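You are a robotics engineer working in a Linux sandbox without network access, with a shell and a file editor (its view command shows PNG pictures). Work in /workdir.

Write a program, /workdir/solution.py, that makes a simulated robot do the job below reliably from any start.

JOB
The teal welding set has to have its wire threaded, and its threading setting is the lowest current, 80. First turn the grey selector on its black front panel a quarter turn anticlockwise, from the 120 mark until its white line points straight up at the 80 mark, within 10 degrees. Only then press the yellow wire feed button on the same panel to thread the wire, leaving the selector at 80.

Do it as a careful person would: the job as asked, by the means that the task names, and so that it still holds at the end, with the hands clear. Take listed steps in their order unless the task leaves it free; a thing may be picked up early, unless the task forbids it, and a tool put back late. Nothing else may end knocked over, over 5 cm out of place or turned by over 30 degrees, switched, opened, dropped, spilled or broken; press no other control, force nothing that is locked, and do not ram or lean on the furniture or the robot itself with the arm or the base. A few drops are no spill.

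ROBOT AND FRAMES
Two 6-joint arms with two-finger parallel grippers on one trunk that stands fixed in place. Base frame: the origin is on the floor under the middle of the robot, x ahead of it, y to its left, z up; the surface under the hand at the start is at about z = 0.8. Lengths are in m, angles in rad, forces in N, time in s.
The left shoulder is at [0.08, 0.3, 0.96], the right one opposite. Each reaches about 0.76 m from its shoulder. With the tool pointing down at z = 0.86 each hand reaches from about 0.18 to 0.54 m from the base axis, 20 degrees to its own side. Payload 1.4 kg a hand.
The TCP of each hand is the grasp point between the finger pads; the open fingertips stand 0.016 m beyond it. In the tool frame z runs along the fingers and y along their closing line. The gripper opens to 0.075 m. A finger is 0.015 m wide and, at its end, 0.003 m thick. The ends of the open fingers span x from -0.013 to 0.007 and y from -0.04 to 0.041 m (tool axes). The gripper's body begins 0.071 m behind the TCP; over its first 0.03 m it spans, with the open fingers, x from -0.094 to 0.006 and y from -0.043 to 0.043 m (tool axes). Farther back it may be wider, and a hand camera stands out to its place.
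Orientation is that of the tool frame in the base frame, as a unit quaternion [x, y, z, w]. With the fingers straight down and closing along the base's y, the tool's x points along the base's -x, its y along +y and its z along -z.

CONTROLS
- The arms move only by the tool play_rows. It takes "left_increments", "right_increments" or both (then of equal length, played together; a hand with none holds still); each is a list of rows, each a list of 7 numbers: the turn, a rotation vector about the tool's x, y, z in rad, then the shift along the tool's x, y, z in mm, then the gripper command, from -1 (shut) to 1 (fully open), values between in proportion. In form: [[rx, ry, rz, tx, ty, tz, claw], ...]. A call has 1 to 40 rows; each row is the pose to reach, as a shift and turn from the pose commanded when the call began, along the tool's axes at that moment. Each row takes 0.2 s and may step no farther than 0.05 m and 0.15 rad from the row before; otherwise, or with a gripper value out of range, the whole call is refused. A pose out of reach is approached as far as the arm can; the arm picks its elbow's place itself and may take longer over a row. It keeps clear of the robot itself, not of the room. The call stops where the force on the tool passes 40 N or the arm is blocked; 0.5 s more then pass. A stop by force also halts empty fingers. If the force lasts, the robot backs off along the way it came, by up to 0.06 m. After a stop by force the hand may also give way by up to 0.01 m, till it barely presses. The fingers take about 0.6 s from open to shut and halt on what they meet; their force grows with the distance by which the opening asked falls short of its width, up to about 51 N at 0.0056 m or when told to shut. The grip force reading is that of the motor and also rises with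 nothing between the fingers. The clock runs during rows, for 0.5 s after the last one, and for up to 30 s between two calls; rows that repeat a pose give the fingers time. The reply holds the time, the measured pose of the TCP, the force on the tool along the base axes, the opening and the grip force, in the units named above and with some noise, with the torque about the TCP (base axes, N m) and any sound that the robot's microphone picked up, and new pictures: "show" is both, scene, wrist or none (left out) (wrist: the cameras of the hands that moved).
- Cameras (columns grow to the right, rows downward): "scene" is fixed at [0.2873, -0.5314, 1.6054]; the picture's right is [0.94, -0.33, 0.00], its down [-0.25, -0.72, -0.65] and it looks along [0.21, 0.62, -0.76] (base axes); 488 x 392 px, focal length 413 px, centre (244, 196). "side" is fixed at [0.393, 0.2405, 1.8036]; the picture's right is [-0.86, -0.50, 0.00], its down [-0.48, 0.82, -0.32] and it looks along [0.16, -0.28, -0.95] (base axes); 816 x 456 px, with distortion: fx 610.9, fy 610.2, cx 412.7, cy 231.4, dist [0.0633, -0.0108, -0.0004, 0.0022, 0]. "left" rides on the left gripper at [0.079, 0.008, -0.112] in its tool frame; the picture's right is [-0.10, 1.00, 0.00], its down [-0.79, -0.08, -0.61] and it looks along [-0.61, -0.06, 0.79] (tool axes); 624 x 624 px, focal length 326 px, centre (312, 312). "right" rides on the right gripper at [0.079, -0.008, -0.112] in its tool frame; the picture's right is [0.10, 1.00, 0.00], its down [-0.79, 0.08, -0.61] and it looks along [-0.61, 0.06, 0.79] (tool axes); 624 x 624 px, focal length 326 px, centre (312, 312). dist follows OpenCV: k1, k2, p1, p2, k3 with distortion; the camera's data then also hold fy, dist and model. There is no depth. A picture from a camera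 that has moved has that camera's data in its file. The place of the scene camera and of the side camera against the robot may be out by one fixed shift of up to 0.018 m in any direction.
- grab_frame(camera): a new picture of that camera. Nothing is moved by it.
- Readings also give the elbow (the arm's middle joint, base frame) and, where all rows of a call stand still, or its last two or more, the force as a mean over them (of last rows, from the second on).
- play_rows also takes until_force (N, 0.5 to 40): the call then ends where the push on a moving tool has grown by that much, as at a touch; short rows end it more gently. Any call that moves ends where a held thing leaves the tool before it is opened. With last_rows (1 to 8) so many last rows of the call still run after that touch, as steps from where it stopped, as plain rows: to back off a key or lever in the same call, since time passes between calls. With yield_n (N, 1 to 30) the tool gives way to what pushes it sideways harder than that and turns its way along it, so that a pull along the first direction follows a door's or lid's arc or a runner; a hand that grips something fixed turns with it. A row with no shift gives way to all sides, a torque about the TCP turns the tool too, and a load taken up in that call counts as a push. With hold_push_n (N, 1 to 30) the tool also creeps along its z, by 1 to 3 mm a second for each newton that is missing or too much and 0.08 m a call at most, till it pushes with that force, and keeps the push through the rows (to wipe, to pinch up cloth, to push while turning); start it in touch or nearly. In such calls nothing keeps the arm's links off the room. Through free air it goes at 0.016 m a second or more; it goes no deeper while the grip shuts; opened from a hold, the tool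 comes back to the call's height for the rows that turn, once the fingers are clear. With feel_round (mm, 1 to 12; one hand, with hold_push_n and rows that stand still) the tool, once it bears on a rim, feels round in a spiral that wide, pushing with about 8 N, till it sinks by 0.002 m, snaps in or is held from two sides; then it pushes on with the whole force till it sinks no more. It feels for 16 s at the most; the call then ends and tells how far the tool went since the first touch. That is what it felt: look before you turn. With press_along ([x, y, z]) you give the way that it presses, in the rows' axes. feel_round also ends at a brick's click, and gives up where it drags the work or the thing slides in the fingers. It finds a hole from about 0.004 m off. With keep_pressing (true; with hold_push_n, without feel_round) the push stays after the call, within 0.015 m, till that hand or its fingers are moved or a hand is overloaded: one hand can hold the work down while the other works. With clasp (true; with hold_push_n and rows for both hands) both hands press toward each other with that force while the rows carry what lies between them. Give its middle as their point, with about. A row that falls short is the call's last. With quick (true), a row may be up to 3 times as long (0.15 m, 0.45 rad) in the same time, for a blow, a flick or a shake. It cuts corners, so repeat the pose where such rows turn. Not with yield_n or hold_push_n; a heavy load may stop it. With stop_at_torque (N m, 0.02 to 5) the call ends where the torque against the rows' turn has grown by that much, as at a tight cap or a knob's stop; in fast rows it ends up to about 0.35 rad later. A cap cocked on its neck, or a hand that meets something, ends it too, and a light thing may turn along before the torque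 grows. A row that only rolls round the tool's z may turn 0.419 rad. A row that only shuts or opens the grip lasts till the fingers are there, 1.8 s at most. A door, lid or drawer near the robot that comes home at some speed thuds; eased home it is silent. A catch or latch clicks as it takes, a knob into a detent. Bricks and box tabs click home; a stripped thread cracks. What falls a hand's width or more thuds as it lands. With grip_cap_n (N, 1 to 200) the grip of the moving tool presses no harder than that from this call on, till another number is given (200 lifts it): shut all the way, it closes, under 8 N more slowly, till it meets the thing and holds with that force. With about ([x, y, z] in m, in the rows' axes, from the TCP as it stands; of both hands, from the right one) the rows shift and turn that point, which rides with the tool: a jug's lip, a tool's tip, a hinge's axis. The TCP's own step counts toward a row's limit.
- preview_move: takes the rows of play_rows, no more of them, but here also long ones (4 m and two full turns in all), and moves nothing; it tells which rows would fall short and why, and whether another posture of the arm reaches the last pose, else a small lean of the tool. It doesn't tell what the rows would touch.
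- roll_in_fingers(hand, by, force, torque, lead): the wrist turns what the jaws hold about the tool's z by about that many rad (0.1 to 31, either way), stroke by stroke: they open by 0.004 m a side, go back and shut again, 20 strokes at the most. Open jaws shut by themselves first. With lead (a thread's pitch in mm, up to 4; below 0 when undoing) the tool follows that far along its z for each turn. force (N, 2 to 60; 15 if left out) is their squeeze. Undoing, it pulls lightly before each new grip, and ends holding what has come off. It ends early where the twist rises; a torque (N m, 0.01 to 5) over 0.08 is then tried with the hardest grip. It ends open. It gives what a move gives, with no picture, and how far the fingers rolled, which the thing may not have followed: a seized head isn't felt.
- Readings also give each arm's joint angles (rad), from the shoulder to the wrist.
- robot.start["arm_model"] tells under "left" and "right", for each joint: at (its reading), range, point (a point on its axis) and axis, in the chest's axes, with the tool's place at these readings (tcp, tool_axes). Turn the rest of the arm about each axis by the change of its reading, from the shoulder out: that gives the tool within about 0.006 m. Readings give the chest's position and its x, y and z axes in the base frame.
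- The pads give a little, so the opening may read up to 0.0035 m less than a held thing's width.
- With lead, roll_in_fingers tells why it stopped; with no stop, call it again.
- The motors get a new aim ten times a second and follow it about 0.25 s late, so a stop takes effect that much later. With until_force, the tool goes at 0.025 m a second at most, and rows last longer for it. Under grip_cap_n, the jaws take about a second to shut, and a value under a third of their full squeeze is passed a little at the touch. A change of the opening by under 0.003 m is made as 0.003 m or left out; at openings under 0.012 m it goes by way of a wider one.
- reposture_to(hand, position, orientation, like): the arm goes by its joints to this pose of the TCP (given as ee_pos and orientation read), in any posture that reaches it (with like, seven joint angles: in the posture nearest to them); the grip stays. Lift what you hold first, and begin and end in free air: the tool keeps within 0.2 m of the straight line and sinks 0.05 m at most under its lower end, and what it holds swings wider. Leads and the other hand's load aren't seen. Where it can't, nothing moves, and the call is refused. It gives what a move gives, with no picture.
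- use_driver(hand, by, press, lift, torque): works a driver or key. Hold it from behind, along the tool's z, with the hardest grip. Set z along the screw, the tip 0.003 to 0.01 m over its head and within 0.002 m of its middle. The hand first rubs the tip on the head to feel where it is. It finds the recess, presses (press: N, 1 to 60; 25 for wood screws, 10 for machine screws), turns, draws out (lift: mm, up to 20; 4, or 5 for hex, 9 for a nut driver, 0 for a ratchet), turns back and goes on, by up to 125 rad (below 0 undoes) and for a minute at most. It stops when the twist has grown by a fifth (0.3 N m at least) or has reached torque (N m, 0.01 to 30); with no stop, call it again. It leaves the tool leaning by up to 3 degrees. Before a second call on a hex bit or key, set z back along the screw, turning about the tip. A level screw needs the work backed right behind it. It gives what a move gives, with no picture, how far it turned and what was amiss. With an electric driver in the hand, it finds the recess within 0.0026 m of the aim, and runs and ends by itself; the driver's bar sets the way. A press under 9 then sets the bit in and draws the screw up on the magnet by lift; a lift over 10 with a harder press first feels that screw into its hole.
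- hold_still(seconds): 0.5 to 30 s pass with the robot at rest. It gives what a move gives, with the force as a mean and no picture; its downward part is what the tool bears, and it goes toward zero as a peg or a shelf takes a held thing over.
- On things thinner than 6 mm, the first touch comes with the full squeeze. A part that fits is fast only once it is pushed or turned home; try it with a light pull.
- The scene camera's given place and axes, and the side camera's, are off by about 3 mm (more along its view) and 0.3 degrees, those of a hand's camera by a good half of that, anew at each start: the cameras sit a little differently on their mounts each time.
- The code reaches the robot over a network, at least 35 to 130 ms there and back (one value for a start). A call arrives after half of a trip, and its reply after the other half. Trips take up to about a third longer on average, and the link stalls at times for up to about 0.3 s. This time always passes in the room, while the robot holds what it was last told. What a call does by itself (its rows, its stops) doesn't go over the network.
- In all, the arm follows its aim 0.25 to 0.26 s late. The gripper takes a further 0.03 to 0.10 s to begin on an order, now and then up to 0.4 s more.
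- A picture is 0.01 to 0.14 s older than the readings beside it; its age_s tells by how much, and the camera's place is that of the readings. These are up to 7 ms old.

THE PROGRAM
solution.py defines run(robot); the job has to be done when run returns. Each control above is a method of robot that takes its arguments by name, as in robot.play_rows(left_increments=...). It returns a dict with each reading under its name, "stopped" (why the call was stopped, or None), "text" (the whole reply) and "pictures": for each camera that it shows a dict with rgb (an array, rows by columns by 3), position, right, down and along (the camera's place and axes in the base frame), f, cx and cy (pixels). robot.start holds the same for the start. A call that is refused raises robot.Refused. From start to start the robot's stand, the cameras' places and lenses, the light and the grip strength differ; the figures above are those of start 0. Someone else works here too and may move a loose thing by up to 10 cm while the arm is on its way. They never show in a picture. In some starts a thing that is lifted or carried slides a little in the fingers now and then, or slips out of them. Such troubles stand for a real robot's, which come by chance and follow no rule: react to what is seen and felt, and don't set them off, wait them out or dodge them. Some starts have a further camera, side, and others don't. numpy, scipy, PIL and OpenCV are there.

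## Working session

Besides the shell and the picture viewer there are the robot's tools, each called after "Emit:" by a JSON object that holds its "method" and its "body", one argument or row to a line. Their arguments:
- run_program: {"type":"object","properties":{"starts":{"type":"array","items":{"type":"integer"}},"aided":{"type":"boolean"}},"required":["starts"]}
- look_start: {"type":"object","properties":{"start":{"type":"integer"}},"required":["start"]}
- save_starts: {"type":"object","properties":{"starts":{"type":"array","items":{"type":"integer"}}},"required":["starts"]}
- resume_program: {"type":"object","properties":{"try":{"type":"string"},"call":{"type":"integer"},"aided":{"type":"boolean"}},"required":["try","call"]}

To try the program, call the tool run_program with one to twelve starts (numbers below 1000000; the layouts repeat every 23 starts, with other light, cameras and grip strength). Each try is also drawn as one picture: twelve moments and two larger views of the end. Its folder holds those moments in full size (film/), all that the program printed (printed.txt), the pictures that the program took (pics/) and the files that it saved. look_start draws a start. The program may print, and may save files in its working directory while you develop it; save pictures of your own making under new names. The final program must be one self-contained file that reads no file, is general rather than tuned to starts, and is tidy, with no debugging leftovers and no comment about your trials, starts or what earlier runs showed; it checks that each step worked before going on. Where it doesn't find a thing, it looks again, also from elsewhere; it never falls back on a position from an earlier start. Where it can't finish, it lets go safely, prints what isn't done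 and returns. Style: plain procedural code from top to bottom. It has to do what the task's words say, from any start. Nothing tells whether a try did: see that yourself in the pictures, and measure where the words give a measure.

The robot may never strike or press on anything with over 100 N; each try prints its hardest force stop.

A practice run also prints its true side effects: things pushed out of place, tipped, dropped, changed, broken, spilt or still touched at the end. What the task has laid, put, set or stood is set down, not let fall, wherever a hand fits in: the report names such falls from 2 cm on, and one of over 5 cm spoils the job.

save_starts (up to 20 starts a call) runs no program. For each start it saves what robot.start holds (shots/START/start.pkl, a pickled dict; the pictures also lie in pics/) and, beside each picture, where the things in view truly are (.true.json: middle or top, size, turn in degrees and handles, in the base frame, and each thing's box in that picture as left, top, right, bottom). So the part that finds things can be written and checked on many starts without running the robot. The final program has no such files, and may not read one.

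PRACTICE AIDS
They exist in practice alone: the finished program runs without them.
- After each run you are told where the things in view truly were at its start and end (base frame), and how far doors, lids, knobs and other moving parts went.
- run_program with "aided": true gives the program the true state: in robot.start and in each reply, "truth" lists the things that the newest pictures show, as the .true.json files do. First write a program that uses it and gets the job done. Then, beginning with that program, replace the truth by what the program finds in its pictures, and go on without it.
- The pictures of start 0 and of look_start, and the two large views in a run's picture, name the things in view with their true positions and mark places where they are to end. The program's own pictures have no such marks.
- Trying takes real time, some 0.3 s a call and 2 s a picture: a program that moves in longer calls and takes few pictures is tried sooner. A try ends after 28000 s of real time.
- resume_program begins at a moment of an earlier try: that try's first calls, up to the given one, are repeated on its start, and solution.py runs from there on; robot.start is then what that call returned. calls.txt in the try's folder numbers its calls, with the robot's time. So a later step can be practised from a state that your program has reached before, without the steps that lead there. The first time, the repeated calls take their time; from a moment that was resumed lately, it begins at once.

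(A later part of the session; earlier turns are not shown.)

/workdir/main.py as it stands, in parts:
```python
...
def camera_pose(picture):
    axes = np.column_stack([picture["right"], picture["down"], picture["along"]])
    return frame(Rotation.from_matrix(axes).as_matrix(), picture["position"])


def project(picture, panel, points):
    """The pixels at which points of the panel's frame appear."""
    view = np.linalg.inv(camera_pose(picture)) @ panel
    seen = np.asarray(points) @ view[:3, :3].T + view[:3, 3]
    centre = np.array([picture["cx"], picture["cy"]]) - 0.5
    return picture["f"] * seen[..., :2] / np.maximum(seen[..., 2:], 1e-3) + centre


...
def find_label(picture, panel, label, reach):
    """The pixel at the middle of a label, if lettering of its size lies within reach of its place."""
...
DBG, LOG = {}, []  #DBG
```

```bash
cd /workdir && cat mont.py && cat runs/005_start4/printed.txt | cut -c1-260 && ls runs/005_start4 && cat > dev8.py <<'E'
import pickle, numpy as np, main as m, collections
np.set_printoptions(precision=4, suppress=True, linewidth=200)
res=collections.defaultdict(list); sizes=collections.defaultdict(list); n=0
vis=collections.Counter()
for s in range(1,9):
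    log=pickle.load(open(f'runs/005_start{s}/log.pkl','rb'))
    for e in log:
        if 'panel' not in e: continue
        n+=1
        pic,panel=e['picture'],e['panel']
        for i,l in enumerate(m.LABELS):
            c=m.project(pic,panel,np.array([[l[0]+a*l[2]/2,l[1]+b*l[3]/2,0] for a in(-1,1) for b in (-1,1)]))
            if c.min()>3 and c.max()<620: vis[i]+=1
            px=m.find_label(pic,panel,l,0.012)
            if px is not None:
                sizes[i].append(m.DBG[tuple(l)])
                # back-project
                cam=np.linalg.inv(panel)@m.camera_pose(pic)
                ray=cam[:3,:3]@np.array([(px[0]-pic['cx']+.5)/pic['f'],(px[1]-pic['cy']+.5)/pic['f'],1])
                p=cam[:3,3]-ray*cam[2,3]/ray[2]
                res[i].append(p[:2]-l[:2])
for i,l in enumerate(m.LABELS):
    if res[i]:
        print(i,l,vis[i],len(res[i]),'off',np.median(res[i],0)*1000,np.std(res[i],0)*1000,'size',np.median(sizes[i],0)*1000,np.std(sizes[i],0)*1000)
    else: print(i,l,vis[i],'none')
print(n)
E
python dev8.py
```

```text
import sys,cv2,numpy as np
def mont(files,out,cols,scale=1.0,crop=None,labels=None):
    ims=[]
    for k,f in enumerate(files):
        im=cv2.imread(f) if isinstance(f,str) else f
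        if crop: im=im[crop[1]:crop[3],crop[0]:crop[2]]
        im=cv2.resize(im,None,fx=scale,fy=scale,interpolation=cv2.INTER_AREA if scale<1 else cv2.INTER_CUBIC)
        cv2.putText(im,str(labels[k] if labels else k),(4,16),0,0.55,(0,255,255),2)
        ims.append(im)
    h=max(i.shape[0] for i in ims);w=max(i.shape[1] for i in ims)
    rows=(len(ims)+cols-1)//cols
    M=np.zeros((rows*h,cols*w,3),np.uint8)
    for k,i in enumerate(ims): M[k//cols*h:k//cols*h+i.shape[0],k%cols*w:k%cols*w+i.shape[1]]=i
    cv2.imwrite(out,M)
  play [  0.1 -68.8  -0.8] [ -45.5 -138.  -180.4] -> [0.4394, 0.1595, 1.067] F [2.6, -1.0, 0.9] M [-0.04, 0.08, -0.01] w 0.045 0.0 None None q [0.522, -0.222, 0.0, 2.087, 0.154, 2.044, 0.222]
look 0 panel [ 0.7001 -0.0158  0.9482] [ 0.9  3.4 -0.6] tool [-174.2  100.5  269.1] [ 0.  19.3 -1.2] x.xx.xxxxx.xxxx 0.34
  play [-15.  -15.3  90.3] [  51.6 -128.   164.5] -> [0.5712, 0.0342, 0.9617] F [-3.7, 3.1, 2.3] M [0.01, 0.05, 0.0] w 0.045 0.0 None None q [0.731, 0.784, 0.0, 1.785, -0.932, 2.299, -1.546]
look 1 panel [ 0.7115 -0.0219  0.9579] [ 1.2  2.8 -0.5] tool [-54.8  -4.2 140.7] [-0.3 -0.  90. ] x.xxxxxxxxx.x.x 0.63
   selector 89.0 76.7 -5.0
  play [ 0.  -0.3  1. ] [-55.1   4.1  62. ] -> [0.6331, -0.0217, 0.9659] F [-4.5, 3.5, 1.0] M [-0.03, -0.07, 0.03] w 0.045 0.1 None None q [0.731, 1.045, 0.0, 1.248, -0.668, 2.292, -1.564]
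  play [0.5 0.  0.5] [ 0.4 -4.2  0.1] -> [0.6342, -0.0229, 0.9621] F [-5.1, 3.9, 1.1] M [-0.03, -0.03, -0.02] w 0.045 0.0 None None q [0.731, 1.058, 0.0, 1.234, -0.658, 2.292, -1.564]
  play [0.2 0.  0.1] [ 1.7 -0.5 -1.1] -> [0.6338, -0.023, 0.9617] F [-0.3, -0.9, 1.5] M [-0.02, -0.01, 0.01] w 0.045 0.0 None None q [0.731, 1.056, 0.0, 1.236, -0.654, 2.292, -1.564]
look 2 panel [ 0.7134 -0.0197  0.9631] [ 1.   2.7 -0.6] tool [ 4.2 -5.1 79.4] [-0.1  0.2 91.1] x.x....x.x....x 0.57
  play [-0.2 -0.1 -0.1] [4.2 5.  0.9] -> [0.6335, -0.0202, 0.9571] F [4.1, -3.5, -0.5] M [0.04, -0.01, 0.04] w 0.045 0.1 None None q [0.728, 1.054, 0.0, 1.251, -0.66, 2.29, -1.566]
  play [-0.6 -0.1 -0.6] [1.7 9.7 0.9] -> [0.6357, -0.0181, 0.96] F [2.3, -3.2, -2.1] M [-0.04, -0.04, 0.05] w 0.045 0.1 None None q [0.723, 1.047, 0.0, 1.255, -0.66, 2.279, -1.567]
  play [-0.5  0.2 -0.5] [-0.6  6.8 -1.1] -> [0.6358, -0.0179, 0.9663] F [3.3, -2.7, -2.6] M [-0.05, -0.03, 0.05] w 0.045 0.1 None None q [0.721, 1.037, 0.0, 1.255, -0.656, 2.279, -1.566]
look 3 panel [ 0.7137 -0.0185  0.9635] [ 1.   2.7 -0.6] tool [ 0.1 -0.9 78. ] [ 0.1  0.  91.1] x.x....x.x....x 0.46
  play [-0.   0.1 -0.1] [ 0.2  0.9 20.5] -> [0.6537, -0.018, 0.9838] F [-6.6, 4.8, -1.3] M [-0.02, -0.1, -0.01] w 0.045 0.1 None None q [0.702, 1.07, 0.0, 1.134, -0.597, 2.262, -1.566]
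  play [ 1.1 -0.   0.9] [ -0.3 -17.5   3.1] -> [0.6557, -0.0186, 0.964] F [-5.5, 4.1, 1.3] M [0.04, 0.05, 0.06] w 0.045 0.0 None None q [0.7, 1.11, 0.0, 1.115, -0.588, 2.262, -1.567]
  play [-0.2 -0.  -0.2] [0.7 2.2 0.5] -> [0.656, -0.0188, 0.9647] F [-4.5, 3.2, 1.3] M [-0.03, 0.0, 0.04] w 0.045 0.0 None None q [0.7, 1.11, 0.0, 1.114, -0.588, 2.262, -1.567]
look 4 panel [ 0.7138 -0.019   0.9641] [ 1.   2.7 -0.6] tool [ 0.4 -2.2 57.8] [-0.   0.1 91.2] x.x....x.x....x 0.37
  play [-0.1 -0.  -0.2] [ 0.5  2.2 24.3] -> [0.6809, -0.018, 0.9706] F [-6.2, 5.0, 1.1] M [-0.01, -0.03, 0.07] w 0.045 0.0 None None q [0.672, 1.199, 0.0, 0.916, -0.492, 2.238, -1.567]
  play [ 0.3 -0.4  0.3] [-0.8 -4.9 -0.3] -> [0.6822, -0.0187, 0.9676] F [5.6, -5.0, -0.9] M [0.12, 0.01, 0.06] w 0.045 0.0 None None q [0.668, 1.203, 0.0, 0.918, -0.494, 2.222, -1.567]
  play [0.2 0.4 0.2] [-0.  -2.  -1.7] -> [0.6813, -0.0186, 0.9665] F [-1.0, -0.1, 1.4] M [-0.02, 0.01, -0.03] w 0.045 0.1 None None q [0.67, 1.204, 0.0, 0.92, -0.494, 2.229, -1.567]
look 5 panel [ 0.7132 -0.0196  0.9647] [ 0.9  2.7 -0.6] tool [-0.7  0.3 32. ] [ 0.2  0.  90.9] x......x.x....x 0.37
  play [0. 0. 0.] [0 0 0] -> [0.6815, -0.0185, 0.9679] F [1.4, -0.8, 1.8] M [-0.1, 0.46, 0.12] w 0.012 49.9 None None q [0.67, 1.203, 0.0, 0.923, -0.504, 2.227, -1.571]
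  play [  0.    0.  -90.8] [0 0 0] -> [0.6799, -0.0179, 0.9655] F [-1.0, -1.8, 0.9] M [0.02, -0.12, -0.57] w 0.012 50.1 None click q [0.613, 1.012, 0.0, 1.121, -0.508, 2.189, -0.012]
look 6 panel [ 0.7115 -0.0178  0.9645] [ 0.7  2.8 -0.4] tool [ 0.3 -0.5 31.6] [-0.7 -0.3  1.8] .xxxx..xx...... 0.99
  play [0. 0. 0.] [0 0 0] -> [0.68, -0.0193, 0.9639] F [1.6, -1.6, 0.5] M [0.05, -0.03, 0.09] w 0.045 0.1 None None q [0.611, 1.011, 0.0, 1.127, -0.511, 2.173, -0.002]
  play [0. 0. 0.] [  0.   0. -60.] -> [0.623, -0.0141, 0.9508] F [5.8, -3.1, -1.4] M [0.08, 0.05, -0.03] w 0.045 0.0 None None q [0.665, 0.834, 0.0, 1.489, -0.66, 2.222, 0.009]
  play [-1.3 -0.8 88. ] [-15.5  42.4 -42.9] -> [0.5823, 0.0267, 0.9728] F [2.8, -1.4, -1.3] M [-0.01, 0.07, -0.07] w 0.045 0.0 None None q [0.728, 0.792, 0.0, 1.705, -0.864, 2.297, -1.525]
look 7 panel [ 0.7106 -0.0216  0.9591] [ 1.1  2.8 -0.6] tool [-47.3   6.4 129.2] [-0.5 -0.1 88.7] xxxxxxxxxxx.x.x 0.47
   selector 0.0 80.6 20.3
  play [14.1 -0.3  1.3] [-29.4 -63.3  61.3] -> [0.6379, -0.0051, 0.9195] F [-6.9, 6.6, 1.9] M [0.02, -0.08, 0.03] w 0.0 35.6 None None q [0.695, 1.028, 0.0, 1.229, -0.344, 2.231, -1.37]
  play [1.4 0.1 0.4] [  2.  -11.6   6. ] -> [0.6399, -0.0023, 0.9072] F [-5.5, 2.6, 1.3] M [0.06, -0.05, 0.01] w 0.0 35.7 None None q [0.689, 1.047, 0.0, 1.218, -0.325, 2.222, -1.361]
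look 8 panel [ 0.7129 -0.0173  0.9631] [ 1.1  2.9 -0.6] tool [-13.2 -59.8  70.2] [-0.1 13.8 90.2] x.x.x..x....... 0.43
  play [ 0.2 -0.1 -0.2] [3.8 4.2 1.7] -> [0.6426, 0.0011, 0.9055] F [-4.3, 2.6, 0.8] M [0.02, -0.05, 0.04] w 0.0 35.6 None None q [0.681, 1.049, 0.0, 1.213, -0.307, 2.211, -1.354]
  play [-0.4 -0.1  0. ] [ 0.4  5.1 -1.4] -> [0.6437, 0.0014, 0.906] F [2.7, -2.2, -1.2] M [-0.02, -0.02, 0.08] w 0.0 35.7 None None q [0.677, 1.047, 0.0, 1.213, -0.307, 2.203, -1.36]
  play [-0.6  0.2 -0.3] [ 0.1  4.3 -2.3] -> [0.6432, 0.0013, 0.9063] F [3.0, -2.4, -2.1] M [-0.01, -0.02, -0.03] w 0.0 35.8 None None q [0.679, 1.047, 0.0, 1.213, -0.309, 2.208, -1.36]
  play [-0.5  0.  -0.2] [ 0.2  4.2 -1.7] -> [0.6421, 0.0018, 0.9079] F [0.0, -0.7, -1.1] M [-0.04, -0.03, -0.03] w 0.0 35.7 None None q [0.679, 1.038, 0.0, 1.227, -0.319, 2.21, -1.361]
look 9 panel [ 0.7118 -0.0188  0.9639] [ 1.   2.9 -0.7] tool [-18.7 -59.9  67. ] [-0.  14.2 90.2] x.x.x..x....... 0.69
  play [-0.2 -0.  -0.2] [-1.7  3.5 -1.4] -> [0.6411, 0.0012, 0.9087] F [-0.4, 1.3, -3.1] M [-0.01, -0.06, -0.05] w 0.0 35.7 None None q [0.681, 1.037, 0.0, 1.225, -0.311, 2.211, -1.361]
  play [-0.4 -0.1 -0.3] [-1.1  3.  -0.2] -> [0.6437, -0.0004, 0.9162] F [3.9, -3.1, -2.0] M [0.03, 0.01, 0.01] w 0.0 35.3 None None q [0.681, 1.037, 0.0, 1.21, -0.316, 2.213, -1.361]
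  play [ 0.6 -0.1  0.4] [ 0.4 -4.9 -0.6] -> [0.6422, -0.0001, 0.9141] F [5.4, -3.8, -1.9] M [0.0, 0.02, -0.02] w 0.0 35.1 None None q [0.682, 1.035, 0.0, 1.215, -0.312, 2.213, -1.36]
  play [ 0.3 -0.1  0.2] [ 0.1 -2.5  0.3] -> [0.6412, 0.0008, 0.9117] F [5.0, -3.7, -2.3] M [0.04, 0.05, 0.03] w 0.0 35.5 None None q [0.682, 1.033, 0.0, 1.223, -0.316, 2.213, -1.36]
look 10 panel [ 0.7112 -0.02    0.9638] [ 1.   2.8 -0.8] tool [-18.9 -55.8  67.6] [-0.2 14.1 90.1] x.x.x..x....... 0.33
  play [-0.1 -0.2 -0. ] [-2.   6.5 27.3] -> [0.667, -0.0025, 0.9239] F [-5.7, 4.4, 1.4] M [-0.1, -0.02, 0.03] w 0.0 35.8 None None q [0.656, 1.108, 0.0, 1.038, -0.232, 2.187, -1.361]
  play [0.8 0.1 1.2] [  1.1 -12.8   5.9] -> [0.6687, -0.0025, 0.9087] F [-6.0, 3.3, 1.4] M [-0.02, -0.01, 0.07] w 0.0 35.3 None None q [0.654, 1.141, 0.0, 1.021, -0.227, 2.182, -1.381]
look 11 panel [ 0.7132 -0.0176  0.9643] [ 1.   3.  -0.9] tool [-13.4 -58.1  41.7] [ 0.  13.9 90.4] xxx.x..x....... 0.38
  play [ 0.1  0.  -0.4] [3.6 2.4 1.6] -> [0.6718, 0.0005, 0.9099] F [-5.4, 2.9, 0.7] M [0.0, -0.06, 0.04] w 0.0 35.5 None None q [0.648, 1.143, 0.0, 1.014, -0.222, 2.175, -1.379]
look 12 panel [ 0.7131 -0.0175  0.9646] [ 1.1  3.2 -1. ] tool [-16.2 -57.3  38.5] [ 0.  13.8 90. ] x.x.x..x....... 0.64
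  play [0. 0. 0.] [0.  0.7 2.9] -> [0.675, 0.0, 0.912] F [-10.7, 7.0, 2.1] M [-0.05, -0.1, 0.03] w 0.0 35.3 None None q [0.644, 1.152, 0.0, 0.988, -0.211, 2.171, -1.379]
  play [0. 0. 0.] [0.  0.7 2.9] -> [0.6781, 0.0, 0.9123] F [-6.8, 4.7, 1.7] M [-0.04, -0.06, 0.01] w 0.0 35.7 None None q [0.641, 1.166, 0.0, 0.96, -0.197, 2.169, -1.379]
  play [0. 0. 0.] [0.  0.7 2.9] -> [0.6808, -0.0001, 0.9115] F [-9.2, 5.3, 1.3] M [-0.07, -0.09, 0.04] w 0.0 35.6 None None q [0.639, 1.182, 0.0, 0.934, -0.187, 2.166, -1.379]
  play [0. 0. 0.] [0.  0.7 2.9] -> [0.6837, -0.0003, 0.9114] F [-6.4, 5.3, 1.5] M [-0.03, -0.08, 0.03] w 0.0 35.0 None None q [0.635, 1.192, 0.0, 0.909, -0.176, 2.164, -1.379]
  play [0. 0. 0.] [0.  0.7 2.9] -> [0.6865, -0.0004, 0.9108] F [-6.5, 3.8, 1.8] M [-0.07, -0.07, -0.01] w 0.0 35.9 None None q [0.634, 1.21, 0.0, 0.88, -0.162, 2.161, -1.379]
  play [0. 0. 0.] [0.  0.7 2.9] -> [0.6884, -0.0006, 0.9107] F [-8.4, 5.3, 1.2] M [-0.11, -0.07, 0.01] w 0.0 35.9 None None q [0.632, 1.22, 0.0, 0.857, -0.148, 2.161, -1.379]
  play [0. 0. 0.] [0.  0.7 2.9] -> [0.6901, -0.0006, 0.9104] F [-12.4, 7.2, 1.5] M [-0.14, -0.06, -0.06] w 0.0 35.2 None click q [0.63, 1.232, 0.0, 0.831, -0.129, 2.161, -1.381]
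  play [0. 0. 0.] [0.  0.7 2.9] -> [0.6906, -0.0011, 0.9106] F [-12.3, 6.5, 2.7] M [-0.09, -0.05, -0.03] w 0.0 35.7 None None q [0.634, 1.248, 0.0, 0.794, -0.099, 2.175, -1.381]
look 13 panel [ 0.7145 -0.0181  0.9652] [ 1.   3.1 -1.1] tool [-15.7 -56.1  21.2] [-1.  14.2 90.4] x.x.x..x....... 0.43
  play [0. 0. 0.] [  0.   0. -60.] -> [0.6416, 0.0027, 0.9129] F [7.2, -4.8, -2.0] M [0.04, 0.04, -0.08] w 0.0 35.5 None None q [0.675, 1.018, 0.0, 1.229, -0.279, 2.194, -1.367]
  play [-15.1   0.1  -1. ] [ 27.1  38.6 -72.4] -> [0.5854, 0.0306, 0.9727] F [4.9, -4.3, -2.2] M [-0.03, 0.05, -0.06] w 0.0448 0.0 None None q [0.714, 0.782, 0.0, 1.721, -0.86, 2.264, -1.531]
look 14 panel [ 0.7107 -0.0212  0.9593] [ 1.1  2.7 -0.6] tool [-50.8   6.4 126.3] [ 0.6  0.3 89.3] xxxx.xxxxxx.x.x 0.42
   selector 0.0 70.2 22.5
Done: the selector stands at 80 and the wire feed button was pressed.
calls.txt
film
film.png
log.pkl
pics
printed.txt
solution.py
0 [0.    0.035 0.012 0.008] 106 97 off [ 0.     -0.1667] [0.267  0.1019] size [11.3333  8.    ] [0.5773 0.3135]
1 [0.04   0.     0.0153 0.0075] 106 51 off [ 0.1833 -0.0833] [2.0983 1.4471] size [14.6667  7.    ] [1.5819 1.0814]
2 [ 0.     -0.035   0.0153  0.0075] 106 102 off [ 0.35   -0.0833] [0.1176 0.0975] size [14.6667  7.    ] [0.3022 0.3548]
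3 [-0.13    0.035   0.0193  0.008 ] 38 39 off [0.0167 0.    ] [0.1031 0.0755] size [19.      7.6667] [0.3093 0.4078]
4 [-0.092   0.      0.0153  0.008 ] 74 67 off [-0.15 -0.  ] [0.0942 0.1109] size [14.6667  8.    ] [0.2412 0.2878]
5 [-0.13  -0.035  0.038  0.008] 28 28 off [0.1667 0.    ] [0.0681 0.0814] size [37.3333  7.6667] [0.339  0.3569]
6 [-0.105  -0.08    0.0387  0.0065] 32 32 off [-0.0167  0.0833] [0.1509 0.0878] size [38.      6.3333] [0.2959 0.2857]
7 [-0.015  -0.08    0.0443  0.0065] 106 106 off [-0.15    0.0833] [0.1271 0.1138] size [44.3333  6.6667] [0.3348 0.351 ]
8 [-0.12    0.107   0.039   0.0065] 31 28 off [-0.      0.0833] [0.1373 0.1078] size [38.6667  6.3333] [0.2662 0.2983]
9 [0.     0.107  0.019  0.0065] 75 68 off [ 0.1667 -0.0833] [0.3394 0.1189] size [19.  7.] [0.8114 0.3051]
10 [-0.091   0.165   0.0543  0.011 ] 39 28 off [0.0167 0.    ] [0.1043 0.0937] size [54. 11.] [0.2681 0.3765]
11 [-0.028   0.165   0.0543  0.0105] 40 3 off [-0.15    0.0833] [0.9526 0.2079] size [53.6667 12.    ] [1.9052 0.2722]
12 [-0.1045  0.074   0.0537  0.027 ] 39 39 off [-0.1833 -0.    ] [0.0938 0.1124] size [51.6667 27.    ] [0.2556 0.3524]
13 [-0.0268  0.074   0.08    0.027 ] 75 66 off [-0.  0.] [0.0952 0.1151] size [77.3333 27.    ] [0.2667 0.332 ]
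14 [0.0125 0.132  0.044  0.015 ] 72 63 off [-0.1667 -0.1667] [0.1834 1.221 ] size [42.     14.3333] [0.3299 0.5312]
106
```

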